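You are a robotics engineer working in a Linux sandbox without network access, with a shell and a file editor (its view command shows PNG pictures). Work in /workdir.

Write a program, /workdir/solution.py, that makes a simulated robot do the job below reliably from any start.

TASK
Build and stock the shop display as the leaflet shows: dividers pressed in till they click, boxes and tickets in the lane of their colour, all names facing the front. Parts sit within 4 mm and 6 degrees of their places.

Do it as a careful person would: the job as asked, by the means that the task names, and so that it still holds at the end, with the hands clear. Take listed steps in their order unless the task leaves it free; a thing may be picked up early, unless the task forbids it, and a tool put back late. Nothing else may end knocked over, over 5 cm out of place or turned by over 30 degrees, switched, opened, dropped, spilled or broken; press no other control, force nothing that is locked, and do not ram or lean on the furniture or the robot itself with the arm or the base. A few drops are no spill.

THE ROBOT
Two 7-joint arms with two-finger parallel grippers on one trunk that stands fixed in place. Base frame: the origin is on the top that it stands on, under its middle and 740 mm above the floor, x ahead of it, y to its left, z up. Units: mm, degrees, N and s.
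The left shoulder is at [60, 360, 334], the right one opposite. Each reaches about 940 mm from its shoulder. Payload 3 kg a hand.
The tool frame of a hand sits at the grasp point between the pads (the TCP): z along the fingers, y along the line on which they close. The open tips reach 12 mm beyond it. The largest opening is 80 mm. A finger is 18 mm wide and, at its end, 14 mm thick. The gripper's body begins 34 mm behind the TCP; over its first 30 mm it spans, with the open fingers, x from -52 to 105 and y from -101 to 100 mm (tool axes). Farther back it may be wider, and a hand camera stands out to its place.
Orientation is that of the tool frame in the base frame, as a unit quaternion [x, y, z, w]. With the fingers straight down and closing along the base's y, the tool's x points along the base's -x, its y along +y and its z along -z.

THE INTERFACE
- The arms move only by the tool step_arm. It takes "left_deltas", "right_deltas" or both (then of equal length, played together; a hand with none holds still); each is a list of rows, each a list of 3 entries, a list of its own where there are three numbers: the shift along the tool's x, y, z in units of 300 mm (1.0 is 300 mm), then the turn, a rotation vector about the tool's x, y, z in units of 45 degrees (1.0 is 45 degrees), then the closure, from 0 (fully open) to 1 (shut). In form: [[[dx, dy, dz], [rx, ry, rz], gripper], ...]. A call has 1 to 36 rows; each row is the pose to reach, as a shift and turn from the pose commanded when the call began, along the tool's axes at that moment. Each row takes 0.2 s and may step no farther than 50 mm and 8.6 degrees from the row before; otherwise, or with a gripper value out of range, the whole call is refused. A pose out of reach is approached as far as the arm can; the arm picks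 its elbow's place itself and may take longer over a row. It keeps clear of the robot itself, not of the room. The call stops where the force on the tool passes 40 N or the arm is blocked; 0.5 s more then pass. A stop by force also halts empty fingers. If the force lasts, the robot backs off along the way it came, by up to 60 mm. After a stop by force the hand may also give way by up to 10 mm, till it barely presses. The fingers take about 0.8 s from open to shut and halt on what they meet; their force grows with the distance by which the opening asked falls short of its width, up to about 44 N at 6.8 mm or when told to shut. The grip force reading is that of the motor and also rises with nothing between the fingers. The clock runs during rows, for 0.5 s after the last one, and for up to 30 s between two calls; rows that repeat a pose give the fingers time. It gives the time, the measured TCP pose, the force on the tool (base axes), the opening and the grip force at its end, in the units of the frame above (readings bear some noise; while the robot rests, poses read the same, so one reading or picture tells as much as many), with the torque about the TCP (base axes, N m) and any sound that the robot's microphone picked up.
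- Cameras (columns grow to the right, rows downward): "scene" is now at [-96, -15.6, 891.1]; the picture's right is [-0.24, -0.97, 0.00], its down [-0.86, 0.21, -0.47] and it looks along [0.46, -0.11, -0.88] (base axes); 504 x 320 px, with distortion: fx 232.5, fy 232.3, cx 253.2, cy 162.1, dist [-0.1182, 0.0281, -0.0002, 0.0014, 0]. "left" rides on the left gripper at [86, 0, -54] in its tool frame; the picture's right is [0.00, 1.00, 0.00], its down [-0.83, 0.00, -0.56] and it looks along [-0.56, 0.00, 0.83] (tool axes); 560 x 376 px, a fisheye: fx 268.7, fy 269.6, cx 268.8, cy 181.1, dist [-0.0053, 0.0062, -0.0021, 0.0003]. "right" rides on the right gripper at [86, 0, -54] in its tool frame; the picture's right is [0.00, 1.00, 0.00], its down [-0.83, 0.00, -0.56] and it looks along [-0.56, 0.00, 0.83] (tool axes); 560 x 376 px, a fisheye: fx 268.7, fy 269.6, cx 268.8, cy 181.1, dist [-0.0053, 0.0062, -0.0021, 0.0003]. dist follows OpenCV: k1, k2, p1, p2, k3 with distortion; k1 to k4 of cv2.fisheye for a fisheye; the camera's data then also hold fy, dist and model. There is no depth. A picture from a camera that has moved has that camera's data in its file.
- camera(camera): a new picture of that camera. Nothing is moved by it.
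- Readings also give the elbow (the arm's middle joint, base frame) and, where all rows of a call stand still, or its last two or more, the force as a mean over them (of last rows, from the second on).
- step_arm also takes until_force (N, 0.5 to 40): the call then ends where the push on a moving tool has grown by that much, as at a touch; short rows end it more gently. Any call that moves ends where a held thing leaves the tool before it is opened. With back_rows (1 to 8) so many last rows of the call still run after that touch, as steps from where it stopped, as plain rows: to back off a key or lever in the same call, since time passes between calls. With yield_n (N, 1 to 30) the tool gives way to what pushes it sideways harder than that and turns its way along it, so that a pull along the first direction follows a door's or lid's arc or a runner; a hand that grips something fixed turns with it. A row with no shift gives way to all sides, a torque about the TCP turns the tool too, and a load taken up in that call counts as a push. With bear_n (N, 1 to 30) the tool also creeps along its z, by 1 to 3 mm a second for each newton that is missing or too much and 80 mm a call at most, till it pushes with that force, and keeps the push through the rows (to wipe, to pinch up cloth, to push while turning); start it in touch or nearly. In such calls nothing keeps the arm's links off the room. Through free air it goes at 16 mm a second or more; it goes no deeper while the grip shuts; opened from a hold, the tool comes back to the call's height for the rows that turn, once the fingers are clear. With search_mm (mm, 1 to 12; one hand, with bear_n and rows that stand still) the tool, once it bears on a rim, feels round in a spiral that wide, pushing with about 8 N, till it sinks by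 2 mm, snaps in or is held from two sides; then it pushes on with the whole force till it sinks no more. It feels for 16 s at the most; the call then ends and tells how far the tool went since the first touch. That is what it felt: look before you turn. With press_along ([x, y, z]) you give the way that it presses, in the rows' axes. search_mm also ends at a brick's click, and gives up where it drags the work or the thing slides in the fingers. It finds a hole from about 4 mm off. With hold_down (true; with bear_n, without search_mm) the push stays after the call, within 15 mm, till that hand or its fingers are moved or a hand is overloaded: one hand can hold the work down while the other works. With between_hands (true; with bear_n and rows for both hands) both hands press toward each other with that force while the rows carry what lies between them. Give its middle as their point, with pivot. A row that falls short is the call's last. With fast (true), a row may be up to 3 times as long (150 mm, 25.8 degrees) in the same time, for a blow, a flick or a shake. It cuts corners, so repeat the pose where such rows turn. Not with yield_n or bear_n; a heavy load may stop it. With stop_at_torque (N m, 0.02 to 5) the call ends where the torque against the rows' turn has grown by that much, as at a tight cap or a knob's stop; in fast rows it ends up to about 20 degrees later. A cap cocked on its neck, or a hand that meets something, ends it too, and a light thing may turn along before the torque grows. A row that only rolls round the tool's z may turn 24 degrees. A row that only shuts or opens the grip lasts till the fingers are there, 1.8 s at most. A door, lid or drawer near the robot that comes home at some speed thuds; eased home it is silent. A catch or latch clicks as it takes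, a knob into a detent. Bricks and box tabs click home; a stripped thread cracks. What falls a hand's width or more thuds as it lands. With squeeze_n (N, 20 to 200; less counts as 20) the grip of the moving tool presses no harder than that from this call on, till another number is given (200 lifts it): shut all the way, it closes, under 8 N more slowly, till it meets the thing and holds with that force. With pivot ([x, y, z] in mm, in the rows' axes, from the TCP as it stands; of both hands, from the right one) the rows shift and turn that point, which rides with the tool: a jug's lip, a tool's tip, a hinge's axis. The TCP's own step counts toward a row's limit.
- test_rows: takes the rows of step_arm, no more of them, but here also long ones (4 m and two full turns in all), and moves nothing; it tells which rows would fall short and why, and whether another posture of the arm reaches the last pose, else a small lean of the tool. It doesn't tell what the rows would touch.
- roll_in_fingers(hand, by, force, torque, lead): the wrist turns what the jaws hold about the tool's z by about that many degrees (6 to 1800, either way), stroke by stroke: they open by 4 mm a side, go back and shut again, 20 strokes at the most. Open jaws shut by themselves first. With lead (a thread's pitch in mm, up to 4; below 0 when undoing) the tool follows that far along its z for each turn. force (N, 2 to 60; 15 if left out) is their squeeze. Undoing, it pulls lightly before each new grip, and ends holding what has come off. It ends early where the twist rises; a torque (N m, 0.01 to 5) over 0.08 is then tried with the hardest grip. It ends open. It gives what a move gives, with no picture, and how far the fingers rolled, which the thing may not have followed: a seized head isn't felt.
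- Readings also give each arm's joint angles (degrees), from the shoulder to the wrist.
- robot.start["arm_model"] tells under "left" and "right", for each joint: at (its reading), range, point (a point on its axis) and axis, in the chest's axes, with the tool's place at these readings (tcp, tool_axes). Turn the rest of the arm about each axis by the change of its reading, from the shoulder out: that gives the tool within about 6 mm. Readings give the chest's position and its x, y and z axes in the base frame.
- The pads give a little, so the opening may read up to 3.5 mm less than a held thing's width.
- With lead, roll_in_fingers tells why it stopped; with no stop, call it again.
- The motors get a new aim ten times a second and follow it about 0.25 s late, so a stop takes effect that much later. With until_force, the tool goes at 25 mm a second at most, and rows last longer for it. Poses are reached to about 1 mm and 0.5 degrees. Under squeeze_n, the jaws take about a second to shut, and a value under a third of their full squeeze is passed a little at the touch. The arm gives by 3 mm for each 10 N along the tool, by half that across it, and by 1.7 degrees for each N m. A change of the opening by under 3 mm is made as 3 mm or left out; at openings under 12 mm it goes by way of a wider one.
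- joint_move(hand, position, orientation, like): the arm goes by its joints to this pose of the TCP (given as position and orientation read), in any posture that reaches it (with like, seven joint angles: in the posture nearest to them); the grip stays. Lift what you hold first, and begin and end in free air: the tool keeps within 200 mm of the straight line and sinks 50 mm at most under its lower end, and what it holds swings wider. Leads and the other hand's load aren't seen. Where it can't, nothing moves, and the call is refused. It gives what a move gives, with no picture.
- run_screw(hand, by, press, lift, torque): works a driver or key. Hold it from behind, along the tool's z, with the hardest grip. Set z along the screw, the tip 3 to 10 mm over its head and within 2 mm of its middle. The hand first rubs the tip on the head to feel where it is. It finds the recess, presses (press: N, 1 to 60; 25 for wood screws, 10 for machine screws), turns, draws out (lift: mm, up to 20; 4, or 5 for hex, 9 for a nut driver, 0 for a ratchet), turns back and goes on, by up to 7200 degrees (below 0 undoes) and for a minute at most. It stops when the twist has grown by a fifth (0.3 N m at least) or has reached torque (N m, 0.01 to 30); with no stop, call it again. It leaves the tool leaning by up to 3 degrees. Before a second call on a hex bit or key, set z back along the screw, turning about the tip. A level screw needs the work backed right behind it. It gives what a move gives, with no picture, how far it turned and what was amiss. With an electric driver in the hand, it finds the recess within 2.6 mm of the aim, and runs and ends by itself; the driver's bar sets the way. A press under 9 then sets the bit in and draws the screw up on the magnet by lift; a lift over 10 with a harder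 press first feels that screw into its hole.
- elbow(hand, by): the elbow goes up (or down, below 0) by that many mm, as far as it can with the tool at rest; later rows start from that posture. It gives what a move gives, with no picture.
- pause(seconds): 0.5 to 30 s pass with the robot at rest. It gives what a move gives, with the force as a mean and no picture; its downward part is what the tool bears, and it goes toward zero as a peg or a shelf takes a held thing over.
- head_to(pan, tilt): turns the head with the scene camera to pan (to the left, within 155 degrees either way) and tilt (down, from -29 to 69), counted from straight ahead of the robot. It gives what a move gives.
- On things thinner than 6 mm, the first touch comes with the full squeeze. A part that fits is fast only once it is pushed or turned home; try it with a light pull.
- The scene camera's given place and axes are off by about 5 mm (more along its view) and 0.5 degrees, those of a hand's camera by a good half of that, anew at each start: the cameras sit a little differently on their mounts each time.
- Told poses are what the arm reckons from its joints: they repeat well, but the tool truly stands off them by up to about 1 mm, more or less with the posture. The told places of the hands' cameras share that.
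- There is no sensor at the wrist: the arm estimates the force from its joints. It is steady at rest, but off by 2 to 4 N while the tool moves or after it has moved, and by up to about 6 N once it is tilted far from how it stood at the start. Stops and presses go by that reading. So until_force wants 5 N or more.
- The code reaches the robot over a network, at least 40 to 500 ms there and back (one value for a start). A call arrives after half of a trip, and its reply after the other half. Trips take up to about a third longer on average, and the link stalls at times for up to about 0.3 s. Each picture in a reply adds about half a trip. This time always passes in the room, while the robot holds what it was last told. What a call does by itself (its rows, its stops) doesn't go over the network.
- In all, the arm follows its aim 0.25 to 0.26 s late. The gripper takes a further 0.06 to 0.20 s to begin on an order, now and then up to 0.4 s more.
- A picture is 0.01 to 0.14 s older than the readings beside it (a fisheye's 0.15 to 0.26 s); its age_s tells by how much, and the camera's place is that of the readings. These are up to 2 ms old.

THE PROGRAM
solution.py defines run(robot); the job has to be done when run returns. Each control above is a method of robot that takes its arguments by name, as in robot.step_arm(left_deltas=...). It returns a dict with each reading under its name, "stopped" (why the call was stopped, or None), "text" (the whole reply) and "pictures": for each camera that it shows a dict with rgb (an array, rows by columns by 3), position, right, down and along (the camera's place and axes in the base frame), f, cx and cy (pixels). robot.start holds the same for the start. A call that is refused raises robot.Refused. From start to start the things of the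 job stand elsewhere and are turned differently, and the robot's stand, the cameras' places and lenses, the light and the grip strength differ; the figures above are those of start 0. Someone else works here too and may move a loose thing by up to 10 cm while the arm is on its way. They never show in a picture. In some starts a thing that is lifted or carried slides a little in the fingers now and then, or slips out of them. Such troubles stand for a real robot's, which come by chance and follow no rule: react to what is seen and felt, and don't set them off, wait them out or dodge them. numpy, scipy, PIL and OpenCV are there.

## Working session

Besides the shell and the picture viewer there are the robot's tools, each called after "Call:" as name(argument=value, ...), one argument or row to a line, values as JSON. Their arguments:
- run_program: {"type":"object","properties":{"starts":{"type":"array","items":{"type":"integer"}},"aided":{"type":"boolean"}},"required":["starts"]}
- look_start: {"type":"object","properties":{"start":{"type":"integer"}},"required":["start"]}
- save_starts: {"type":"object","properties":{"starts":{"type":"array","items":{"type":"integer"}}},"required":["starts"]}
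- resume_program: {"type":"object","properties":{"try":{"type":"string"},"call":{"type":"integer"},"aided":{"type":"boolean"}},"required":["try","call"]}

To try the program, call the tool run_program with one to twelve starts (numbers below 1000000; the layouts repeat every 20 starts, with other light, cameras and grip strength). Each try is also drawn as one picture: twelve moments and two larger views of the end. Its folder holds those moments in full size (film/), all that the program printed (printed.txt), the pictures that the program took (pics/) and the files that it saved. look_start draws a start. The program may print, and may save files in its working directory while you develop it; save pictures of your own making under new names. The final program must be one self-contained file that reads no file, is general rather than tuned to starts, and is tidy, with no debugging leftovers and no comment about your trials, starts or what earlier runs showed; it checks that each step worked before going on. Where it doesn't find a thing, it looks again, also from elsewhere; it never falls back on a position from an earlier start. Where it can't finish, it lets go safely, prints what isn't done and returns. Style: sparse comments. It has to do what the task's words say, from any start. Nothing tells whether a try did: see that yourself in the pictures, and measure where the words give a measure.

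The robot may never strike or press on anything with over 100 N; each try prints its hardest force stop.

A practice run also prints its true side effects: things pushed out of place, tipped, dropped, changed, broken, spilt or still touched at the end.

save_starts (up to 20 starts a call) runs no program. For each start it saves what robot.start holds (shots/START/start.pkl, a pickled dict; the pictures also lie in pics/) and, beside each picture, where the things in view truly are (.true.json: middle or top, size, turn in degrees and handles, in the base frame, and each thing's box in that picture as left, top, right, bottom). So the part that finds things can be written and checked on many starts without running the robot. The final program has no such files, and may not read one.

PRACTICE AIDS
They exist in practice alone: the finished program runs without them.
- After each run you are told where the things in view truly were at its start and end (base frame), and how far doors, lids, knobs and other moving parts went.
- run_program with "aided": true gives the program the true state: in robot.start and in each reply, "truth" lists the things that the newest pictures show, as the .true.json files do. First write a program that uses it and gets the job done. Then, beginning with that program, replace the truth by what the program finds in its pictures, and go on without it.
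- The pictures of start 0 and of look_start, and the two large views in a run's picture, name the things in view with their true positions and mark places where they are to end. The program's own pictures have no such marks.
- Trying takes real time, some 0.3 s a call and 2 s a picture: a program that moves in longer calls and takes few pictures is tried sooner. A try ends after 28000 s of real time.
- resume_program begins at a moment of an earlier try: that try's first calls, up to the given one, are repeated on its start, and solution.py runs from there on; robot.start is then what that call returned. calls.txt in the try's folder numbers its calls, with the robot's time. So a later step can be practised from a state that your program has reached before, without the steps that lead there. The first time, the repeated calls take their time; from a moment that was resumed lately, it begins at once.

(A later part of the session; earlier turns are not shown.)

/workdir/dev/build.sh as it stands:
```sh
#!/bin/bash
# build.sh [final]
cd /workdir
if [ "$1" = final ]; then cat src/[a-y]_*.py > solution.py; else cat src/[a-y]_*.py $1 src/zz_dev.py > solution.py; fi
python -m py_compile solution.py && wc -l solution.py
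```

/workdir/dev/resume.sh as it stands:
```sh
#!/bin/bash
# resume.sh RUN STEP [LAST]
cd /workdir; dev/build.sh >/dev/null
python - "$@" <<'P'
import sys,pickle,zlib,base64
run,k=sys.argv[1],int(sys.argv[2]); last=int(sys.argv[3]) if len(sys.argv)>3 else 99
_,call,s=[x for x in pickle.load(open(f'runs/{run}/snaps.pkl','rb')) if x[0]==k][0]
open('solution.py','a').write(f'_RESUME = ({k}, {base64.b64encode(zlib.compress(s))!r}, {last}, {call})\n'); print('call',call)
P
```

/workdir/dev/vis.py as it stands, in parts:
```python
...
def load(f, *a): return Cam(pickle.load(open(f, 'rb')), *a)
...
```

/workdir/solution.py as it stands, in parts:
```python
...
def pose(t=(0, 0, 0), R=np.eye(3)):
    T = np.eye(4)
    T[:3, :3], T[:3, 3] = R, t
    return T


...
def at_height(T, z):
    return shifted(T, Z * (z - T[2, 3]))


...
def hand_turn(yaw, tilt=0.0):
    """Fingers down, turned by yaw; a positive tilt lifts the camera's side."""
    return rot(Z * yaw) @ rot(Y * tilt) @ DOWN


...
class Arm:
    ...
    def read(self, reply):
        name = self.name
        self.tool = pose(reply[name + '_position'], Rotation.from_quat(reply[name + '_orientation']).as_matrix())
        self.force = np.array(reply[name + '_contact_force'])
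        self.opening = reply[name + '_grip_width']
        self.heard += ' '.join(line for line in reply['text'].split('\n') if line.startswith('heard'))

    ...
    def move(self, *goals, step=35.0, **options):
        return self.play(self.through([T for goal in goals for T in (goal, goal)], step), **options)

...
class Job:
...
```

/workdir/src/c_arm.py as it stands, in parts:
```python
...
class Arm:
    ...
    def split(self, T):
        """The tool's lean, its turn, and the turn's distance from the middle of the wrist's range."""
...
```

```bash
cd /workdir && for s in 0 7; do echo == $s; cut -c1-230 runs/020_start$s/notes.txt | grep -v -E '^\S+ (base|pixels|press)' | grep -v -E '(hold|confirm|pick|lower) (divider|box)' | tail -70; done
```

```text
== 0
[12] calibrate left [302.79 -40.49   8.82] 0.8380451063600484 [-0.85 -0.4   1.89]
[25] stock [('teal box', array([288., 300.,  44.]), 6, 0.87, 1.18), ('teal box', array([387., 129.,  45.]), -10, 0.78, 0.63), ('orange box', array([388., 299.,  45.]), 0, 0.92, 0.35), ('orange box', array([288., 215.,  45.]), 70, 
[35] calibrate right [303.53 -40.52   9.3 ] 0.8747110897795762 [1.04 2.66 2.65]
[48] stock [('panel', array([ 411., -310.,   87.]), 0, 0.86, 0.59), ('divider', array([ 234., -394.,   43.]), 0, 0.83, 0.76), ('divider', array([ 234., -338.,   43.]), 0, 0.79, 0.69), ('divider', array([ 234., -282.,   43.]), 0, 0
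[48] STEP 0 ('divider', 'divider')
[62] STEP 1 ('divider', 'divider')
[76] STEP 2 ('divider', 'divider')
[90] STEP 3 ('divider', 'divider')
[104] STEP 4 ('rail', 'rail')
[107] pick panel right [  0. -10. 145.] [-3. -3. 90.] moved [-0.65 -0.9  -0.12] [ 0.02 -0.46 -0.03] 0.94 164 <err [ 0.2 -0.7  1.5] yaw 0 tilt 4>
[115] TROUBLE the panel does not slide
[125] stock [('panel', array([ 410., -334.,   87.]), 0, 0.86, 0.59), ('rail', array([ 376., -271.,   27.]), -176, 0.79, 0.79)]
[128] pick panel right [  0. -10. 145.] [-3. -4. 90.] moved [-1.3   0.7  -0.17] [-0.01 -1.11 -0.04] 0.94 166 <err [ 0.8 -0.8  1.8] yaw 0 tilt 5>
[136] TROUBLE the panel does not slide
[146] stock [('panel', array([ 409., -388.,   87.]), 0, 0.86, 0.59), ('rail', array([ 376., -271.,   27.]), -176, 0.79, 0.79)]
[149] pick panel right [  0. -10. 145.] [-4. -4. 90.] moved [ 0.02  1.58 -0.03] [-0.03 -0.22 -0.03] 0.85 164 <err [ 0.9 -0.6  2.1] yaw 0 tilt 5>
[161] pick rail right [ 0.  -9.  36.5] [  1.  -1. -86.] moved [-0.54 -0.11 -0.12] [-0.05  0.66  0.01] 0.65 205 <err [1.2 0.3 0.5] yaw 0 tilt 0>
[168] hold rail [ 0.95 -0.56 -0.06] [ 0.42 -0.6   0.11] 0.88 127 <err [ 0.3 -0.7 -0.4] yaw 0 tilt 0> <err [-0.4 -0.  -0.3] yaw 0 tilt 0>
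[170] lower rail True -1.0 [ 1.7 -1.9  1.2] 
[173] confirm rail [ 0.05 -1.12 -0.11] [-0.   -0.66 -0.2 ] 0.84 207 <err [ 0.1 -0.8  0.2] yaw 0 tilt 0> <err [0.1 0.3 0.4] yaw 0 tilt 0>
[173] STEP 5 ('box', 'purple')
[177] pick purple box left [ 0.  0. 63.] [  0.   0. -96.] moved [ 0.12 -0.13 -0.1 ] [ 0.02 -0.11 -2.68] 0.95 126 <err [-0.  -0.3  0.7] yaw -1 tilt 0>
[183] hold purple box [-0.58  0.06 -0.44] [ 0.17  0.28 -0.03] 0.72 96 <err [-0.  -0.6 -0.2] yaw 0 tilt 1> <err [ 0.4 -0.6  0.3] yaw 0 tilt 1>
[188] confirm purple box [-1.8   0.49  0.13] [-0.02 -0.03 -1.92] 0.65 94 <err [ 0.  -0.2  0.3] yaw -1 tilt 0> <err [ 1.8 -0.6  0.2] yaw 1 tilt 0>
[188] STEP 6 ('box', 'orange')
[191] pick orange box left [ 0.  0. 63.] [  3.  15. -20.] moved [ 0.33 -0.24 -0.  ] [-0.15 -0.01 -0.31] 0.94 108 <err [-0.  -0.5  0.1] yaw -1 tilt 0>
[197] hold orange box [-0.47  0.08  0.35] [ 0.92  0.13 -0.05] 0.86 96 <err [-0.  -0.2 -0.4] yaw 0 tilt 0> <err [ 0.4  0.3 -0.8] yaw 0 tilt 0>
[202] confirm orange box [-1.   -1.17  0.17] [0.02 0.01 0.25] 0.64 85 <err [-0.4 -0.8  0.4] yaw 0 tilt 0> <err [0.6 0.4 0.2] yaw 0 tilt 0>
[202] STEP 7 ('box', 'teal')
[205] pick teal box left [ 0.  0. 63.] [   0.   -0. -100.] moved [ 0.29  0.2  -0.11] [ 0.12  0.03 -0.73] 0.93 126 <err [-0.3 -1.  -0. ] yaw -1 tilt 0>
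[211] hold teal box [-0.29  1.12  0.4 ] [ 0.37 -0.02  0.02] 0.79 96 <err [ 0.5  0.1 -0.1] yaw 0 tilt 0> <err [ 0.8 -0.8 -0.5] yaw 0 tilt 0>
[216] confirm teal box [-0.84 -0.6   0.28] [ 0.01 -0.06 -1.92] 0.77 95 <err [-0.4 -0.3  0.5] yaw -2 tilt 0> <err [0.4 0.4 0.3] yaw 0 tilt 0>
[216] STEP 8 ('box', 'purple')
[219] pick purple box left [ 0.  0. 63.] [  0.  -0. -76.] moved [ 0.06  0.61 -0.32] [-0.06 -0.07 -0.2 ] 0.96 126 <err [-0.1 -0.5  0.2] yaw -0 tilt 0>
[225] hold purple box [-0.4  -1.04 -0.44] [ 0.26 -0.02  0.01] 0.76 95 <err [-0.7 -1.3 -0.3] yaw 0 tilt 0> <err [-0.3 -0.1  0.1] yaw 0 tilt 0>
[230] confirm purple box [-1.91 -0.74  0.14] [ 0.09 -0.02 -1.06] 0.75 101 <err [-0.8 -0.2 -0.2] yaw 0 tilt 0> <err [ 1.1  0.5 -0.4] yaw 1 tilt 0>
[230] STEP 9 ('box', 'orange')
[233] pick orange box left [ 0.  0. 63.] [  0.   0. -90.] moved [-0.31 -0.09 -0.16] [ 0.03  0.03 -0.55] 0.96 126 <err [ 0.1 -0.6  0. ] yaw -0 tilt 0>
[239] hold orange box [-0.57  0.27  0.32] [0.19 0.12 0.19] 0.86 96 <err [-0.7 -0.6 -0.1] yaw 1 tilt 1> <err [-0.2 -0.8 -0.4] yaw 0 tilt 1>
[244] confirm orange box [-0.85 -0.04  0.17] [-0.02  0.01 -1.27] 0.6 100 <err [-0.9 -1.5 -0.2] yaw -0 tilt 0> <err [-0.1 -1.5 -0.3] yaw 1 tilt 0>
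[244] STEP 10 ('box', 'teal')
[246] TEST right hand would fall short: row 5, 6, 7, 8, 9, 10 (row 5: the arm would meet the other arm; short by 96.0 mm and 0.0 degrees; ano
[247] TEST right hand would fall short: row 5, 6, 7, 8, 9 (row 5: the arm would meet the other arm; short by 87.0 mm and 0.0 degrees; another
[248] TEST right hand would fall short: row 4, 5, 6, 7, 8, 9 (row 4: the arm would meet the other arm; short by 25.0 mm and 3.0 degrees; anot
[250] TEST right hand would fall short: row 5, 6, 7, 8, 9, 10 (row 5: the arm would meet the other arm; short by 96.0 mm and 0.0 degrees; ano
[251] TEST right hand would fall short: row 5, 6, 7, 8, 9, 10 (row 5: the arm would meet the other arm; short by 87.0 mm and 0.0 degrees; ano
[254] pick teal box left [ 0.  0. 63.] [ 34.  36. -80.] moved [-0.19 -0.26  0.17] [-0.11 -0.01 -0.24] 0.93 76 <err [ 0.1 -0.  -0.4] yaw -1 tilt 0>
[260] hold teal box [-0.22 -0.18 -0.33] [-0.02 -0.03 -0.01] 0.89 47 <err [-0.  -0.5 -1. ] yaw -1 tilt 1> <err [ 0.2 -0.3 -0.7] yaw -1 tilt 1>
[269] pick teal box right [ 0.  0. 63.] [ 0.  0. 90.] moved [0.47 0.05 0.65] [-0.16 -0.23  0.36] 0.95 126 <err [ 0.8  0.1 -0.3] yaw 1 tilt 0>
[274] STOP stopped in row 4 (right hand): the held thing left the tool; the commanded pose is now the measured one
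[274] TROUBLE stopped in row 4 (right hand): the held thing left the tool
[287] stock [('teal ticket', array([203., 221.,  27.]), -1, 0.66, 0.4), ('orange ticket', array([203., 142.,  26.]), 0, 0.7, 0.38), ('purple ticket', array([203., 300.,  29.]), 0, 0.62, 1.04), ('teal box', array([327., 290.,  44.]
[292] pick teal box right [ 0.  0. 63.] [-0. -0. 91.] moved [1.25 0.15 0.7 ] [-0.23  0.09  0.68] 0.96 126 <err [ 1.6 -0.2 -0.1] yaw 0 tilt 0>
[298] hold teal box [1.02 1.06 0.61] [ 0.58 -0.28  0.18] 0.9 96 <err [1.3 0.9 0.7] yaw 0 tilt 0> <err [0.5 0.3 0.1] yaw 0 tilt 0>
[303] confirm teal box [ 2.43 -0.51  0.2 ] [0.13 0.04 0.21] 0.8 74 <err [ 1.2 -0.  -0.1] yaw 0 tilt 0> <err [-1.3  0.5 -0.3] yaw 0 tilt 0>
[303] STEP 11 ('panel', 'panel')
[305] STOP stopped in row 17 (right hand): the arm was blocked; the commanded pose is now the measured one
[305] TROUBLE stopped in row 17 (right hand): the arm was blocked
[306] STOP stopped in row 5 (right hand): the arm was blocked (forearm on something outside); the commanded pose is now the measured one
== 7
[13] calibrate left [ 303.03 -139.15    9.  ] 0.8197317913308134 [ 1.26 -3.72 -1.03]
[26] stock [('teal box', array([288., 201.,  44.]), 5, 0.81, 1.2), ('teal box', array([388.,  30.,  45.]), -10, 0.74, 0.49), ('orange box', array([394., 217.,  44.]), -42, 0.73, 0.59), ('orange box', array([288., 116.,  45.]), 71,
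[36] calibrate right [ 302.64 -140.49    7.74] 0.8319202660763882 [ 0.58 -0.47 -5.22]
[49] stock [('panel', array([ 411., -411.,   85.]), 0, 0.84, 0.39), ('divider', array([ 233., -494.,   42.]), 0, 0.81, 0.85), ('divider', array([ 233., -326.,   42.]), 0, 0.77, 0.75), ('divider', array([ 233., -382.,   42.]), 0, 0
[49] STEP 0 ('divider', 'divider')
[76] STEP 1 ('divider', 'divider')
[90] STEP 2 ('divider', 'divider')
[104] STEP 3 ('divider', 'divider')
[118] STEP 4 ('rail', 'rail')
[121] pick panel right [  0. -10. 145.] [-3. -3. 90.] moved [-0.67  0.06 -0.12] [ 0.   -0.67 -0.05] 0.85 164 <err [-0.1 -0.8  0.2] yaw -0 tilt 4>
[130] TROUBLE the panel does not slide
[140] stock [('panel', array([ 410., -473.,   87.]), 0, 0.84, 0.39), ('rail', array([ 339., -411.,   25.]), 0, 0.87, 0.51)]
[144] pick rail right [ 0. 54. 33.] [-24.  23.  88.] moved [ 0.23  0.93 -0.02] [ 0.04  0.43 -0.  ] 0.93 548 <err [-0.5 -0.  -0.6] yaw 0 tilt 0>
[150] hold rail [-0.23  0.9  -2.64] [ 0.94 -0.21 -0.17] 0.76 153 <err [-1.   0.  -3.4] yaw -0 tilt 0> <err [-0.7 -0.6 -0.8] yaw -0 tilt 0>
[152] lower rail True -1.3 [-1.8 -0.1 -3.7] 
[160] pick rail left [ 0.   9.  36.5] [-12. -12. -89.] moved [ 0.2  -0.37 -0.12] [ 0.01 -0.37 -0.29] 0.77 248 <err [-0.3  0.3 -2.7] yaw -0 tilt 0>
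[166] hold rail [0.43 0.61 0.41] [ 0.05 -0.13 -0.12] 0.69 110 <err [ 0.6  0.6 -2.3] yaw 0 tilt 0> <err [ 0.2 -0.  -2.7] yaw 0 tilt 0>
[168] lower rail True -1.1 [0.4 0.9 1.2] 
[173] pick rail left [ 0.   9.  36.5] [  0.  -0. -90.] moved [-0.08 -0.45 -0.07] [ 0.   -0.61 -0.24] 0.82 244 <err [ 0.2  0.2 -2.4] yaw -0 tilt 0>
[179] hold rail [-0.28  0.51  1.46] [-0.47 -0.04 -0.1 ] 0.72 133 <err [-0.1  0.6 -1.5] yaw -0 tilt 0> <err [ 0.2 -0.1 -3. ] yaw -0 tilt 0>
[181] lower rail False -1.7 [-3.9 -0.1  6.1] 
[185] confirm rail [0.72 1.85 0.03] [-0.02 -0.11 -0.41] 0.49 195 <err [-0.1  1.4 -1.2] yaw -0 tilt 0> <err [-0.9 -0.5 -1.2] yaw -0 tilt 0>
[185] STEP 5 ('box', 'purple')
[188] pick purple box left [ 0.  0. 63.] [  0.  -0. -96.] moved [-0.01 -0.14  0.04] [ 0.08  0.   -2.3 ] 0.91 128 <err [-0.1  0.8  0.5] yaw -1 tilt 0>
[193] STOP stopped in row 7 (left hand): the held thing left the tool; the commanded pose is now the measured one
[193] TROUBLE stopped in row 7 (left hand): the held thing left the tool
[204] stock [('teal box', array([388.,  30.,  45.]), -10, 0.74, 0.49), ('purple box', array([339., -21.,  22.]), -1, 0.93, 1.67), ('orange ticket', array([203.,  40.,  28.]), 0, 0.61, 0.52)]
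[209] pick purple box left [ 0.  0. 63.] [  0.   0. -76.] moved [-0.11  0.3   0.01] [ 0.02 -0.13 -0.35] 0.92 128 <err [-0.4  0.7  0.5] yaw -1 tilt 0>
[215] hold purple box [0.15 0.43 0.06] [ 0.27 -0.02 -0.1 ] 0.67 93 <err [0.3 1.4 0.3] yaw 0 tilt 0> <err [0.1 1.1 0.2] yaw 0 tilt 0>
[220] confirm purple box [0.38 1.   0.07] [-0.01  0.02 -2.01] 0.6 91 <err [-0.  -0.5 -1.3] yaw -2 tilt 0> <err [-0.4 -1.5 -1.4] yaw -0 tilt 0>
[220] STEP 6 ('box', 'orange')
[226] pick orange box right [ 0.  0. 63.] [  0.   0. 161.] moved [ 1.01 -1.85 -0.19] [ 0.21  0.02 -0.19] 0.85 125 <err [ 0.6 -0.7 -0.2] yaw 1 tilt 0>
[232] hold orange box [-0.41  4.3  -1.78] [ 0.63  0.1  -0.07] 0.79 93 <err [-0.7  3.  -2. ] yaw -0 tilt 0> <err [-0.4 -0.9 -0.3] yaw -0 tilt 0>
[237] hold orange box [ 0.01 -2.66  0.06] [-2.88 -0.08 -0.08] 0.73 79 <err [ 0.   2.8 -2.7] yaw -0 tilt 3> <err [ 0.1  3.6 -2.7] yaw -0 tilt 3>
[242] hold orange box [-0.49  1.29 -1.02] [ 0.98  0.28 -0.07] 0.61 93 <err [-0.6  5.6 -4.1] yaw 0 tilt 5> <err [-0.3  5.  -3.1] yaw 0 tilt 5>
[247] hold orange box [ 0.16 -4.61  1.04] [-4.8  -0.11  0.02] 0.62 69 <err [-0.9  2.8 -2. ] yaw -0 tilt 5> <err [-1.   4.4 -2.9] yaw -0 tilt 5>
[252] hold orange box [-0.08 -2.07  0.2 ] [-2.27 -0.07  0.04] 0.76 70 <err [-0.4  3.7 -1.7] yaw -0 tilt 3> <err [-0.3  4.4 -1.9] yaw -0 tilt 3>
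[257] confirm orange box [ 0.9  -1.31  0.07] [ 0.08  0.   -0.33] 0.62 71 <err [-0.5 -0.8 -1.3] yaw -0 tilt 0> <err [-1.3  0.5 -1.4] yaw -0 tilt 0>
[257] STEP 7 ('box', 'teal')
[260] pick teal box right [ 0.  0. 63.] [-0. -0. 80.] moved [-0.07 -1.42 -0.55] [ 0.05  0.01 -0.37] 0.84 121 <err [-0.4 -1.  -0.3] yaw -1 tilt 0>
[266] hold teal box [-0.19  0.35  0.11] [-0.74  0.03 -0.12] 0.71 93 <err [ 0.1 -1.  -0.3] yaw -0 tilt 0> <err [ 0.2 -1.8 -0.4] yaw 0 tilt 0>
[271] confirm teal box [0.99 0.83 0.03] [0.01 0.05 0.62] 0.88 72 <err [-0.3 -0.7 -1.3] yaw 1 tilt 0> <err [-1.3 -1.5 -1.3] yaw -0 tilt 0>
[271] STEP 8 ('box', 'purple')
[271] TROUBLE no hand can get at it
[272] TROUBLE no hand can get at it
[273] TROUBLE no hand can get at it
```

```bash
cd /workdir && python - <<'P'
import pickle
for run,a,b,s in (('020_start1',220,237,'right'),('020_start0',269,280,'right'),('020_start7',188,197,'left')):
    L=pickle.load(open(f'/workdir/runs/{run}/log.pkl','rb'))
    print(run)
    for i in range(a,b+1):
        n,k,r=L[i]
        if n=='step_arm': print(i,r['time'],len(k[s+'_deltas']) if s+'_deltas' in k else '-',r[s+'_position'],'F',r[s+'_contact_force'],r[s+'_grip_width'],r[s+'_grasp_force'],(r['stopped'] or '')[:60],[l for l in r['text'].split('\n') if l.startswith('heard')])
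        elif n=='camera': print(i,[(t['name'],t['centre'],t['yaw'],t['tilt']) for t in r['truth'] if 'box' in t['name']])
P
grep '^\[237\]' runs/020_start1/notes.txt; ls runs/020_start1 runs/020_start1/pics | head -30
```

```text
020_start1
220 [('teal floss box', [288.0, 350.0, 45.0], -84.0, 0), ('teal floss box', [388.0, 180.0, 45.0], -100.0, 0), ('orange plaster box', [288.0, 265.0, 45.0], -20.0, 0), ('orange plaster box', [388.0, 350.0, 45.0], -90.0, 0), ('purple cotton bud box', [280.0, -44.0, 66.0], -90.0, 0), ('purple cotton bud box', [388.0, 265.0, 45.0], -76.0, 0)]
221 384.8 2 [287.9, 264.9, 100.6] F [-1.1, -1.3, 0.5] 46.6 0.0  []
222 386.7 2 [288.6, 265.4, 71.8] F [-1.3, -1.0, 0.4] 46.6 0.0  []
223 387.9 2 [288.1, 265.5, 72.1] F [-0.3, -1.2, 0.5] 25.0 20.8  []
224 389.3 4 [288.1, 265.2, 93.8] F [0.0, -0.8, 0.0] 24.8 21.6  []
225 391.4 18 [286.6, 215.5, 178.6] F [-0.3, -0.4, 1.2] 0.0 15.2 stopped in row 7 (right hand): the held thing left the tool; ['heard: thud']
226 392.9 5 [286.4, 215.3, 228.5] F [-0.7, -0.8, 0.7] 0.0 15.2  []
227 400.6 35 [419.4, -432.2, 350.2] F [-0.9, -0.1, 1.6] 0.0 15.0  []
229 406.3 - [419.3, -432.1, 350.2] F [-0.9, -0.2, 2.0] 0.0 14.9  []
230 409.1 - [419.3, -432.1, 350.2] F [-0.6, -0.2, 1.2] 0.0 15.6  []
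231 [('teal floss box', [288.0, 351.0, 45.0], -85.0, 0), ('teal floss box', [388.0, 180.0, 45.0], -100.0, 0), ('orange plaster box', [293.0, 294.0, 44.0], 6.0, 44), ('orange plaster box', [388.0, 350.0, 45.0], -90.0, 0), ('purple cotton bud box', [280.0, -44.0, 66.0], -90.0, 0), ('purple cotton bud box', [388.0, 265.0, 45.0], -76.0, 0)]
233 413.9 - [419.3, -432.1, 350.2] F [-0.6, -0.1, 1.3] 0.0 15.4  []
234 [('teal floss box', [288.0, 351.0, 45.0], -85.0, 0), ('teal floss box', [388.0, 180.0, 45.0], -100.0, 0), ('orange plaster box', [293.0, 294.0, 44.0], 6.0, 44), ('orange plaster box', [388.0, 350.0, 45.0], -90.0, 0), ('purple cotton bud box', [280.0, -44.0, 66.0], -90.0, 0), ('purple cotton bud box', [388.0, 265.0, 45.0], -76.0, 0)]
236 418.9 - [419.3, -432.1, 350.2] F [-0.4, -0.3, 1.4] 0.0 15.2  []
237 [('teal floss box', [288.0, 351.0, 45.0], -85.0, 0), ('teal floss box', [388.0, 180.0, 45.0], -100.0, 0), ('orange plaster box', [293.0, 294.0, 44.0], 6.0, 44), ('orange plaster box', [388.0, 350.0, 45.0], -90.0, 0), ('purple cotton bud box', [280.0, -44.0, 66.0], -90.0, 0), ('purple cotton bud box', [388.0, 265.0, 45.0], -76.0, 0)]
020_start0
269 [('teal floss box', [327.0, 289.0, 45.0], -90.0, 0), ('teal floss box', [280.0, 13.0, 66.0], -90.0, 0), ('orange plaster box', [280.0, -41.0, 66.0], -90.0, 0), ('orange plaster box', [324.0, -39.0, 90.0], -91.0, 0), ('purple cotton bud box', [279.0, -94.0, 66.0], -91.0, 0), ('purple cotton bud box', [323.0, -95.0, 90.0], -91.0, 0)]
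270 503.0 2 [327.6, 289.6, 99.9] F [0.7, -0.2, 0.1] 45.9 0.2  []
271 505.0 2 [328.1, 289.3, 72.4] F [0.2, -0.3, 0.8] 45.9 0.0  []
272 507.2 2 [328.0, 289.3, 72.5] F [0.2, -0.4, 1.0] 25.5 16.5  []
273 508.7 4 [327.9, 289.5, 94.1] F [0.1, -0.4, -1.6] 25.5 17.4  []
274 510.1 20 [328.9, 289.1, 179.9] F [-0.4, -1.5, -1.1] 13.6 0.0 stopped in row 4 (right hand): the held thing left the tool; []
275 511.7 5 [329.2, 288.5, 229.7] F [1.1, -0.8, -0.6] 0.0 34.6  []
276 519.9 36 [416.1, -461.9, 349.5] F [0.6, -0.5, -0.4] 0.0 34.3  []
277 521.3 4 [420.3, -485.0, 349.9] F [1.7, -0.1, 0.0] 0.0 34.4  []
279 527.0 - [420.2, -485.0, 349.9] F [1.3, 0.4, -0.5] 0.0 33.5  []
280 529.3 - [420.2, -485.1, 349.9] F [1.4, 0.2, -0.3] 0.0 33.4  []
020_start7
188 [('teal floss box', [288.0, 200.0, 45.0], -84.0, 0), ('teal floss box', [388.0, 30.0, 45.0], -100.0, 0), ('orange plaster box', [288.0, 115.0, 45.0], -20.0, 0), ('orange plaster box', [394.0, 216.0, 45.0], -131.0, 0), ('purple cotton bud box', [288.0, 30.0, 45.0], -98.0, 0), ('purple cotton bud box', [388.0, 115.0, 45.0], -76.0, 0)]
189 359.1 2 [287.8, 31.0, 101.4] F [1.9, 0.7, 0.5] 46.2 0.1  []
190 361.0 2 [287.5, 31.0, 73.1] F [1.0, 0.5, 1.0] 46.2 0.0  []
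191 362.9 2 [287.0, 30.7, 73.1] F [1.8, 0.1, 1.1] 25.3 18.9  []
192 364.3 4 [287.1, 30.8, 94.6] F [1.2, -0.5, -0.2] 25.3 18.4  []
193 366.4 16 [284.1, -57.6, 162.7] F [1.4, 0.7, 1.0] 4.5 0.1 stopped in row 7 (left hand): the held thing left the tool;  []
194 368.1 5 [284.3, -57.6, 212.4] F [0.6, 0.1, -1.4] 0.0 12.7  []
195 375.7 35 [329.6, 600.3, 329.2] F [1.6, 1.4, 0.4] 0.0 12.3  []
197 382.9 - [329.5, 600.4, 329.3] F [1.0, 0.0, 0.4] 0.0 12.6  []
[237] stock [('teal box', array([388., 180.,  45.]), -10, 0.89, 0.72), ('teal box', array([288., 350.,  44.]), 5, 0.89, 1.21), ('orange box', array([388., 350.,  44.]), 0, 0.91, 0.45), ('purple box', array([388., 264.,  45.]), 14, 0.94, 1.52), ('teal ticket', array([203., 271.,  28.]), 0, 0.68, 0.53), ('orange ticket', array([203., 191.,  27.]), 0, 0.79, 0.82), ('purple ticket', array([203., 350.,  28.]), 0, 0.66, 0.81), ('orange box', array([294., 297.,  31.]), -85, 0.59, 0.24)]
runs/020_start1:
calls.txt
film
film.png
log.pkl
notes.txt
pics
printed.txt
snaps.pkl
solution.py

runs/020_start1/pics:
000_left.json
000_left.png
000_right.json
000_right.png
000_scene.json
000_scene.png
004_scene.json
004_scene.png
008_left.json
008_left.png
011_left.json
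011_left.png
015_left.json
015_left.png
018_left.json
018_left.png
022_left.json
022_left.png
```

```bash
cd /workdir && dev/build.sh && dev/resume.sh 020_start7 5 5 && sed -i "s/^SQUEEZE = .*/SQUEEZE = {}/" solution.py && python - <<'P'
import pickle,numpy as np
from scipy.spatial.transform import Rotation
for run,a,b in (('020_start1',328,340),('020_start0',296,306)):
    L=pickle.load(open(f'/workdir/runs/{run}/log.pkl','rb'))
    print(run)
    for i in range(a,b+1):
        n,k,r=L[i]
        if n=='step_arm' and 'right_deltas' in k: print(i,len(k['right_deltas']),r['right_position'],Rotation.from_quat(r['right_orientation']).as_matrix()[:,2].round(2),r['right_elbow'],r['right_joint angles'])
for run in ('018_start8','020_start1','020_start0','020_start7'):
    L=pickle.load(open(f'/workdir/runs/{run}/log.pkl','rb'))
    print(run,[(i,int(r['right_elbow'][1]),int(r['right_joint angles'][3])) for i,(n,k,r) in enumerate(L) if n=='step_arm' and 'right_deltas' in k and r['right_elbow'][1]<-430])
print(L[0][2]['arm_model']['right'])
P
```

```text
1405 solution.py
call 185
020_start1
329 20 [378.7, 18.1, 161.7] [ 0.14  0.07 -0.99] [237.1, -367.1, 607.9] [-29.2, 26.5, 76.4, 140.0, -53.8, 36.4, -116.9]
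332 24 [332.9, -136.6, 177.5] [-0.14  0.14 -0.98] [120.9, -465.9, 636.9] [-94.3, 26.7, 123.2, 162.5, -18.1, 36.8, 1.3]
333 14 [310.1, -213.4, 162.8] [-0.28  0.18 -0.94] [68.1, -471.0, 641.0] [-117.9, 27.6, 134.5, 168.5, -5.4, 43.2, 59.8]
336 21 [307.0, -203.2, 162.4] [-0.08 -0.32 -0.94] [103.9, -443.0, 647.1] [-100.5, 23.6, 134.6, 163.0, -34.4, 56.0, -12.5]
339 20 [337.2, -205.1, 175.9] [-0.02 -0.07 -1.  ] [114.1, -541.3, 599.9] [-96.1, 40.1, 117.5, 164.4, -49.8, 53.0, -103.6]
340 5 [337.1, -205.0, 190.4] [-0.02 -0.07 -1.  ] [101.0, -541.1, 603.2] [-99.3, 40.6, 122.2, 164.2, -46.2, 54.5, -105.6]
020_start0
296 4 [328.8, 289.7, 94.0] [ 0. -0. -1.] [273.0, -150.1, 465.0] [33.4, 55.4, 44.3, 86.6, -44.0, 56.6, -0.7]
297 20 [323.5, 13.2, 172.5] [-0. -0. -1.] [153.0, -322.9, 645.2] [-33.9, 9.6, 87.0, 144.8, -16.4, 35.9, -23.7]
299 2 [324.6, 12.7, 172.4] [-0. -0. -1.] [154.0, -323.2, 644.8] [-33.6, 9.7, 86.6, 144.7, -16.5, 36.0, -23.7]
300 3 [325.5, 13.3, 116.3] [-0. -0. -1.] [211.9, -312.9, 618.8] [-9.2, 18.9, 59.4, 143.9, -33.0, 30.6, -12.2]
301 2 [325.5, 13.3, 116.3] [-0. -0. -1.] [211.9, -312.9, 618.8] [-9.2, 18.9, 59.4, 143.9, -33.0, 30.6, -12.2]
302 6 [325.4, 13.2, 171.4] [-0. -0. -1.] [146.1, -316.1, 646.1] [-31.5, 7.9, 84.7, 144.8, -13.4, 35.3, -26.0]
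305 23 [379.6, -303.4, 200.0] [ 0.07  0.   -1.  ] [24.1, -583.9, 568.9] [-117.8, 49.4, 118.4, 166.0, -56.2, 54.6, -41.1]
306 5 [379.9, -303.6, 244.1] [ 0.07  0.   -1.  ] [-0.0, -585.0, 563.1] [-121.2, 53.4, 127.3, 163.9, -48.3, 61.3, -44.5]
018_start8 [(362, -436, 149), (363, -438, 147)]
020_start1 [(332, -465, 162), (333, -471, 168), (336, -443, 163), (339, -541, 164), (340, -541, 164)]
020_start0 [(305, -583, 166), (306, -585, 163)]
020_start7 []
{'at': [-11.12, -14.53, -0.26, 132.22, -0.08, 62.32, -11.4], 'range': [[-164.0, 164.0], [-99.0, 99.0], [-164.0, 164.0], [6.0, 174.0], [-164.0, 164.0], [-33.0, 179.0], [-209.0, 119.0]], 'point': [[60.0, -360.0, 0.0], [60.0, -360.0, 0.0], [-17.8, -344.7, 305.9], [60.5, -360.5, 326.6], [431.5, -435.0, 221.2], [431.5, -435.0, 221.2], [517.7, -452.3, 114.2]], 'axis': [[0.0, 0.0, 1.0], [0.1929, 0.9812, 0.0], [-0.2461, 0.0484, 0.968], [0.1972, 0.9804, 0.0011], [0.8682, -0.1741, -0.4648], [0.1965, 0.9805, -0.0001], [-0.0003, 0.0, -1.0]], 'slides': [False, False, False, False, False, False, False], 'tcp': [517.7, -452.3, 14.2], 'tool_axes': [[-1.0, -0.0011, 0.0003], [-0.0011, 1.0, 0.0], [-0.0003, 0.0, -1.0]]}
```

Call:
resume_program(
  try="020_start7",
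  call=185,
  aided=true,
)

```text
start 7: the program ran to its end; ended at 443 s after 53 calls; force stops 0; side effects: ld low purple broken; picture: runs/021_start7/film.png
truly, at the start (base frame, mm): front rail middle [340.0, -410.0, 26.0], turned -90.0 degrees; back panel middle [410.0, -410.0, 85.0], turned -90.0 degrees; teal floss box middle [288.0, 200.0, 45.0], turned -84.0 degrees; teal floss box middle [388.0, 30.0, 45.0], turned -100.0 degrees; teal price ticket middle [203.0, 120.0, 28.0], turned -90.0 degrees; orange plaster box middle [288.0, 115.0, 45.0], turned -20.0 degrees; orange plaster box middle [394.0, 216.0, 45.0], turned -131.0 degrees; orange price ticket middle [203.0, 40.0, 28.0], turned -90.0 degrees; purple cotton bud box middle [288.0, 30.0, 45.0], turned -98.0 degrees; purple cotton bud box middle [388.0, 115.0, 45.0], turned -76.0 degrees; purple price ticket middle [203.0, 200.0, 28.0], turned -90.0 degrees; lane divider middle [233.0, -325.0, 42.0], turned -90.0 degrees; lane divider middle [233.0, -381.0, 42.0], turned -90.0 degrees; lane divider middle [233.0, -437.0, 42.0], turned -90.0 degrees; lane divider middle [233.0, -493.0, 42.0], turned -90.0 degrees; display leaflet middle [566.0, 143.0, 133.0], turned -88.0 degrees
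truly, at the end (base frame, mm): front rail middle [258.0, -140.0, 35.0], turned -90.0 degrees; back panel middle [409.0, -467.0, 85.0], turned -90.0 degrees; teal floss box middle [288.0, 200.0, 45.0], turned -84.0 degrees; teal floss box middle [388.0, 30.0, 45.0], turned -100.0 degrees; teal price ticket middle [203.0, 120.0, 28.0], turned -90.0 degrees; orange plaster box middle [288.0, 115.0, 45.0], turned -20.0 degrees; orange plaster box middle [394.0, 216.0, 45.0], turned -131.0 degrees; orange price ticket middle [203.0, 40.0, 28.0], turned -90.0 degrees; purple cotton bud box middle [282.0, -193.0, 66.0], turned -89.0 degrees; purple cotton bud box middle [388.0, 115.0, 45.0], turned -76.0 degrees; purple price ticket middle [203.0, 200.0, 28.0], turned -90.0 degrees; lane divider middle [303.0, -59.0, 51.0], turned -90.0 degrees; lane divider middle [303.0, -113.0, 51.0], turned -90.0 degrees; lane divider middle [303.0, -167.0, 51.0], turned -90.0 degrees; lane divider middle [303.0, -221.0, 51.0], turned -90.0 degrees; display base middle [303.0, -140.0, 34.0], turned -90.0 degrees
stopped in row 7 (left hand): the held thing left the tool; trying again
```

```bash
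cd /workdir && cut -c1-200 runs/021_start7/notes.txt | grep -v pixels | head -30
cat > /tmp/exp_elbow.py <<'P'
def run(robot):
    job = Job(robot); a = job.right
    def show(tag, r=None):
        r = r or robot.pause(seconds=0.5); a.read(r); a.aim = a.tool
        print(tag, r['time'], r['right_position'], r['right_elbow'], r['right_joint angles'])
    for arm in job.arms: arm.move(at_height(arm.aim, 340), arm.home)
    P = lambda x, y, z, yaw: pose((x, y, z), hand_turn(yaw))
    for mode in ('elbow_far', 'elbow_mid', 'joint', 'none'):
        print('==', mode)
        a.move(P(420, -100, 340, 0)); show('neutral')
        a.move(P(328, 289, 250, 90), P(328, 289, 180, 90)); show('far')
        if mode == 'elbow_far': show('elbow', robot.elbow(hand='right', by=300))
        a.move(P(325, 13, 172, 0)); show('mid')
        if mode == 'elbow_mid': show('elbow', robot.elbow(hand='right', by=300))
        if mode == 'joint':
            a.move(P(420, -100, 340, 0)); show('neutral')
            r = robot.pause(seconds=0.5); q = r['right_joint angles']
            show('joint', robot.joint_move(hand='right', position=r['right_position'], orientation=r['right_orientation'], like=[36, 0, 0, 140, 0, 40, 36]))
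        try:
            a.move(P(380, -303, 230, 0), P(400, -330, 230, 90)); show('near')
            a.move(P(400, -330, 340, 90))
        except Trouble as t: show(str(t))
P
cat src/[a-y]_*.py /tmp/exp_elbow.py > solution.py
```

```text
[0] STEP 5 ('box', 'purple')
[3] pick purple box left [ 0.  0. 63.] [  0.  -0. -96.] moved [-0.04 -0.02 -0.08] [ 0.04 -0.03 -2.22] 0.94 128 <err [-0.1  1.   0.4] yaw -1 tilt 0>
[8] STOP stopped in row 7 (left hand): the held thing left the tool; the commanded pose is now the measured one
[8] TROUBLE stopped in row 7 (left hand): the held thing left the tool
[19] stock [('teal box', array([388.,  30.,  45.]), -10, 0.74, 0.49), ('purple box', array([289., -20.,  44.]), -7, 0.67, 0.48), ('orange ticket', array([203.,  40.,  27.]), 0, 0.73, 0.55)]
[22] pick purple box right [ 0.  0. 63.] [-11.  12.  82.] moved [-0.48  0.27 -0.04] [ 0.05 -0.06 -0.21] 0.56 100 <err [ 0.9 -0.6 -1.2] yaw -0 tilt 0>
[28] hold purple box [-0.39  5.21 -2.85] [ 1.43  0.16 -0.09] 0.59 90 <err [-0.4  4.5 -4. ] yaw -0 tilt 0> <err [-0.1  0.2 -1.1] yaw -0 tilt 0>
[28] base [ 0.53 -0.13  0.01] [ 0.07  0.02 -0.03] 0.8 168
[30] lower box True 34.4 [-1.4 -0.6 -0.5] heard: crack
[31] lower box True 34.3 [-1.5 -0.5 -0.9] heard: crack
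[33] hold purple box [ 0.24  1.69 -1.44] [ 0.03 -0.13  0.03] 0.65 90 <err [-0.6  5.9 -5.9] yaw -0 tilt 2> <err [-0.7  4.3 -4.5] yaw -0 tilt 2>
[33] base [ 0.52 -0.09 -0.01] [0.06 0.02 0.  ] 0.76 162
[35] lower box True 34.2 [-1.8 -0.7 -0.8] heard: crack
[36] lower box True 33.9 [-1.2 -1.2 -0.8] heard: crack
[38] hold purple box [ 0.   -4.   -7.37] [-2.74 -0.05 -0.14] 0.59 90 <err [ -0.4   2.  -12.7] yaw -0 tilt 3> <err [-0.3  4.3 -5.3] yaw -0 tilt 3>
[38] base [ 0.81 -0.2   0.06] [ 0.06  0.03 -0.03] 0.77 167
[40] lower box True 26.9 [-0.2  0.   0. ] heard: crack
[41] lower box True 26.6 [-0.4 -0.1 -0.2] heard: crack
[43] hold purple box [0.51 3.85 6.21] [ 0.5  -0.21  0.08] 0.61 89 <err [-0.4  7.1 -5.8] yaw 0 tilt 2> <err [ -0.8   3.5 -12.1] yaw 0 tilt 2>
[43] base [ 0.61 -0.4  -0.07] [0.07 0.02 0.02] 0.69 168
[45] lower box True 31.8 [-2.  -1.1  0.2] heard: crack
[46] lower box True 31.7 [-1.7 -1.1 -0.8] heard: crack
[48] hold purple box [-0.72 -7.19 -3.21] [-7.32  0.3  -0.02] 0.67 90 <err [ -1.1   5.1 -10.2] yaw -0 tilt 4> <err [-0.5  7.7 -6.7] yaw -0 tilt 4>
[48] base [ 0.64 -0.02  0.1 ] [ 0.06  0.02 -0.04] 0.81 164
[50] lower box True -2.5 [-2.6  1.2  0.3] heard: crack
[53] confirm purple box [1.95 1.24 0.1 ] [-0.01  0.02  4.76] 0.62 87 <err [-0.4 -0.3 -1.3] yaw 4 tilt 0> <err [-2.4 -1.5 -1.4] yaw -1 tilt 0>
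```

Call:
run_program(
  starts=[8],
  aided=true,
)

```text
start 8: the program ran to its end; ended at 102 s after 44 calls; force stops 0; side effects: none; picture: runs/022_start8/film.png
truly, at the start (base frame, mm): front rail middle [390.0, -260.0, 26.0], turned -90.0 degrees; back panel middle [460.0, -260.0, 85.0], turned -90.0 degrees; teal floss box middle [338.0, 350.0, 45.0], turned -84.0 degrees; teal floss box middle [456.0, 178.0, 45.0], turned 110.0 degrees; teal price ticket middle [253.0, 270.0, 28.0], turned -90.0 degrees; orange plaster box middle [338.0, 265.0, 45.0], turned -20.0 degrees; orange plaster box middle [438.0, 350.0, 45.0], turned -90.0 degrees; orange price ticket middle [253.0, 190.0, 28.0], turned -90.0 degrees; purple cotton bud box middle [351.0, 182.0, 45.0], turned 176.0 degrees; purple cotton bud box middle [438.0, 265.0, 45.0], turned -76.0 degrees; purple price ticket middle [253.0, 350.0, 28.0], turned -90.0 degrees; lane divider middle [283.0, -175.0, 42.0], turned -90.0 degrees; lane divider middle [283.0, -231.0, 42.0], turned -90.0 degrees; lane divider middle [283.0, -287.0, 42.0], turned -90.0 degrees; lane divider middle [283.0, -343.0, 42.0], turned -90.0 degrees; display leaflet middle [615.0, 350.0, 133.0], turned -92.0 degrees
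truly, at the end (base frame, mm): front rail middle [390.0, -260.0, 26.0], turned -90.0 degrees; back panel middle [460.0, -260.0, 85.0], turned -90.0 degrees; teal floss box middle [338.0, 350.0, 45.0], turned -84.0 degrees; teal floss box middle [456.0, 178.0, 45.0], turned 110.0 degrees; teal price ticket middle [253.0, 270.0, 28.0], turned -90.0 degrees; orange plaster box middle [338.0, 265.0, 45.0], turned -20.0 degrees; orange plaster box middle [438.0, 350.0, 45.0], turned -90.0 degrees; orange price ticket middle [253.0, 190.0, 28.0], turned -90.0 degrees; purple cotton bud box middle [351.0, 182.0, 45.0], turned 176.0 degrees; purple cotton bud box middle [438.0, 265.0, 45.0], turned -76.0 degrees; purple price ticket middle [253.0, 350.0, 28.0], turned -90.0 degrees; lane divider middle [283.0, -175.0, 42.0], turned -90.0 degrees; lane divider middle [283.0, -231.0, 42.0], turned -90.0 degrees; lane divider middle [283.0, -287.0, 42.0], turned -90.0 degrees; lane divider middle [283.0, -343.0, 42.0], turned -90.0 degrees; folded yellow t-shirt middle [409.0, 877.0, 38.0], turned -89.0 degrees
== elbow_far
neutral 9.9 [420.7, -100.2, 340.5] [25.0, -344.2, 657.6] [16.4, -19.1, 18.1, 136.8, 6.6, 61.5, 30.4]
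far 15.1 [328.0, 289.4, 180.1] [220.1, -152.0, 528.0] [43.1, 40.6, 30.8, 88.2, -23.0, 57.8, -9.6]
elbow 16.3 [327.8, 289.4, 180.0] [199.0, -144.1, 534.9] [50.6, 38.2, 21.1, 88.6, -15.3, 56.3, -13.8]
mid 20.7 [325.7, 12.6, 171.7] [109.1, -291.2, 648.9] [44.3, 0.4, 10.2, 145.3, 0.2, 34.1, 54.2]
near 27.3 [399.2, -329.6, 231.2] [-5.2, -473.2, 633.0] [38.3, -33.9, -36.5, 162.3, -26.1, 49.0, -65.3]
== elbow_mid
neutral 33.4 [419.0, -99.7, 340.2] [41.1, -369.0, 660.0] [34.0, -18.2, 1.9, 137.0, 0.5, 61.3, 35.5]
far 38.6 [327.2, 289.0, 181.4] [188.1, -140.0, 538.8] [54.9, 37.0, 15.7, 89.0, -11.4, 55.5, -16.0]
mid 43.3 [325.6, 12.7, 171.1] [110.0, -291.0, 648.8] [50.6, 0.5, 3.9, 145.4, 0.0, 33.9, 54.1]
elbow 44.2 [325.6, 12.7, 171.1] [110.0, -291.0, 648.8] [50.6, 0.5, 3.9, 145.4, 0.0, 33.9, 54.1]
near 50.9 [399.5, -330.0, 230.6] [0.2, -491.1, 627.0] [43.1, -35.6, -41.6, 161.7, -30.1, 50.7, -62.4]
== joint
neutral 57.0 [419.9, -100.5, 339.4] [48.0, -377.1, 659.9] [39.8, -18.1, -3.6, 137.0, -1.6, 61.2, 37.0]
far 62.0 [329.8, 290.8, 182.3] [178.0, -134.8, 539.0] [59.1, 36.7, 10.3, 88.5, -7.3, 55.2, -18.4]
mid 66.4 [324.1, 12.4, 172.1] [108.0, -292.0, 649.9] [56.7, 0.2, -2.0, 145.4, 0.0, 34.3, 54.7]
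neutral 69.8 [420.7, -99.6, 340.0] [59.1, -391.1, 659.0] [50.0, -18.5, -13.3, 136.8, -4.8, 61.3, 39.8]
joint 72.3 [420.9, -99.8, 339.9] [44.0, -370.0, 659.9] [35.0, -18.0, 0.8, 136.8, 0.2, 61.1, 35.7]
near 78.4 [400.1, -329.7, 230.0] [-3.9, -463.9, 637.0] [36.2, -32.7, -34.2, 162.3, -24.0, 48.1, -67.0]
== none
neutral 84.5 [419.5, -99.8, 339.5] [38.9, -365.8, 660.0] [31.8, -18.2, 3.9, 137.1, 1.4, 61.1, 34.6]
far 89.5 [329.1, 289.2, 179.9] [192.2, -141.0, 537.1] [53.5, 37.4, 17.2, 88.8, -12.3, 55.5, -15.5]
mid 94.0 [324.6, 12.6, 172.8] [108.1, -291.8, 650.1] [49.1, 0.2, 5.6, 145.3, -0.6, 34.4, 55.1]
near 100.7 [399.4, -330.2, 229.6] [-0.9, -488.0, 628.0] [42.1, -35.2, -40.8, 162.0, -29.2, 49.9, -63.0]
```

```bash
cd /workdir && cat dev/lib.py dev/mont.py
```

```text
import glob, pickle, sys, time
import numpy as np, cv2
for _f in sorted(glob.glob('/workdir/src/[a-y]_*.py')):
    exec(compile(open(_f).read(), _f, 'exec'), globals())
np.set_printoptions(precision=2, suppress=True, linewidth=160)
def loadlog(d):
    L = pickle.load(open(d + '/log.pkl', 'rb'))
    for n, k, r in L[1:]:
        for p in r['pictures'].values(): p['rgb'] = cv2.imdecode(p['rgb'], 1)
    return L
class FakeRobot:
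    Refused = RuntimeError
    def __init__(s, L): s.start = L[0][2]
def views_of(L, arms=None):
    arms = arms or {n: Arm(FakeRobot(L), n) for n in ('left', 'right')}
    out = {'left': [], 'right': [], 'scene': []}
    for i, (n, k, r) in enumerate(L[1:], 1):
        if 'left_position' in r:
            for a in arms.values(): a.read(r)
        if n == 'camera':
            c = k['camera']; v = View(r['pictures'][c], arms.get(c)); v.call = i; out[c].append(v)
    return arms, out
KIND = {'rail': 'rail', 'panel': 'panel', 'box': 'box', 'ticket': 'ticket', 'divider': 'divider'}
def truths(r):
    out = []
    for t in r['truth']:
        k = t['name'].split()[-1]
        if k not in KIND: continue
        S = dict(rail=RAIL, panel=PANEL, box=BOX, ticket=TICKET, divider=DIVIDER)[k]
        R = rot(Z * (t['yaw'] + 90))
        out.append((k, t['name'].split()[0] if k in ('box', 'ticket') else k, S, pose(np.array(t['centre']) - R @ S.middle, R), t))
    return out
def true_base(r):
    t = [t for t in r['truth'] if t['name'] == 'teal price ticket'][0]['centre']
    return pose((t[0] + 100, t[1] - 260, 9.))
def save(name, ims, cols=1):
    h = max(i.shape[0] for i in ims); w = max(i.shape[1] for i in ims)
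    W = np.zeros((h * ((len(ims) + cols - 1) // cols), w * cols, 3), np.uint8)
    for k, i in enumerate(ims):
        if i.ndim == 2: i = np.dstack([i] * 3)
        W[h * (k // cols):h * (k // cols) + i.shape[0], w * (k % cols):w * (k % cols) + i.shape[1]] = i
    cv2.imwrite(name, W[..., ::-1])
def overlay(v, items, sc=3, gamma=1., pad=15, crop=True):
    im = cv2.resize((255 * (v.rgb / 255.) ** gamma).astype(np.uint8), None, fx=sc, fy=sc, interpolation=cv2.INTER_CUBIC)
    Q = []
    for S, T in items:
        eye = carry(inv(T), v.camera()[:3, 3]); k = ~S.hides(eye, S.at)
        q = np.round((v.project(carry(T, S.at[k])) + .5) * sc - .5).astype(int)
        q = q[(q[:, 0] >= 0) & (q[:, 1] >= 0) & (q[:, 0] < im.shape[1]) & (q[:, 1] < im.shape[0])]
        im[q[:, 1], q[:, 0]] = (255, 255, 0); Q.append(q)
    Q = np.concatenate(Q)
    if crop and len(Q):
        lo = np.maximum(Q.min(0) - pad * sc, 0); hi = Q.max(0) + pad * sc; im = im[lo[1]:hi[1], lo[0]:hi[0]]
    return np.ascontiguousarray(im[::-1, ::-1] if v.arm else im)
SURVEYS = sorted(glob.glob('/workdir/runs/008_*') + glob.glob('/workdir/runs/009_*'))
def note(*a): print(*a)
def truth(t): return ''
def restore(run, k):
    src = open('/workdir/src/zz_dev.py').read(); a = src.index('def _restore'); g = dict(globals(), _pickle=pickle)
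    exec(src[a:src.index('_install, _ready')], g)
    L = [pickle.load(open(f'/workdir/runs/{run}/log.pkl', 'rb'))[0]]
    if 'arm_model' not in L[0][2]: L = [(0, 0, pickle.load(open('/workdir/shots/0/start.pkl', 'rb')))]
    job = Job(FakeRobot(L)); g['_restore'](job, [x for x in pickle.load(open(f'/workdir/runs/{run}/snaps.pkl', 'rb')) if x[0] == k][0][2])
    return job
import sys,pickle,numpy as np
from PIL import Image
# mont.py out scale cols files...
out,sc,cols=sys.argv[1],float(sys.argv[2]),int(sys.argv[3])
ims=[]
for f in sys.argv[4:]:
    if f.endswith('.pkl'):
        p=pickle.load(open(f,'rb')); im=Image.fromarray(p['rgb'])
        if p['model']=='fisheye': im=im.rotate(180)
    else:
        im=Image.open(f).convert('RGB')
        if im.size==(560,376): im=im.rotate(180)
    ims.append(im.resize((int(im.width*sc),int(im.height*sc)),Image.LANCZOS))
w=max(i.width for i in ims);h=max(i.height for i in ims)
W=Image.new('RGB',(w*cols,h*((len(ims)+cols-1)//cols)))
for i,im in enumerate(ims): W.paste(im,(w*(i%cols),h*(i//cols)))
W.save(out)
```

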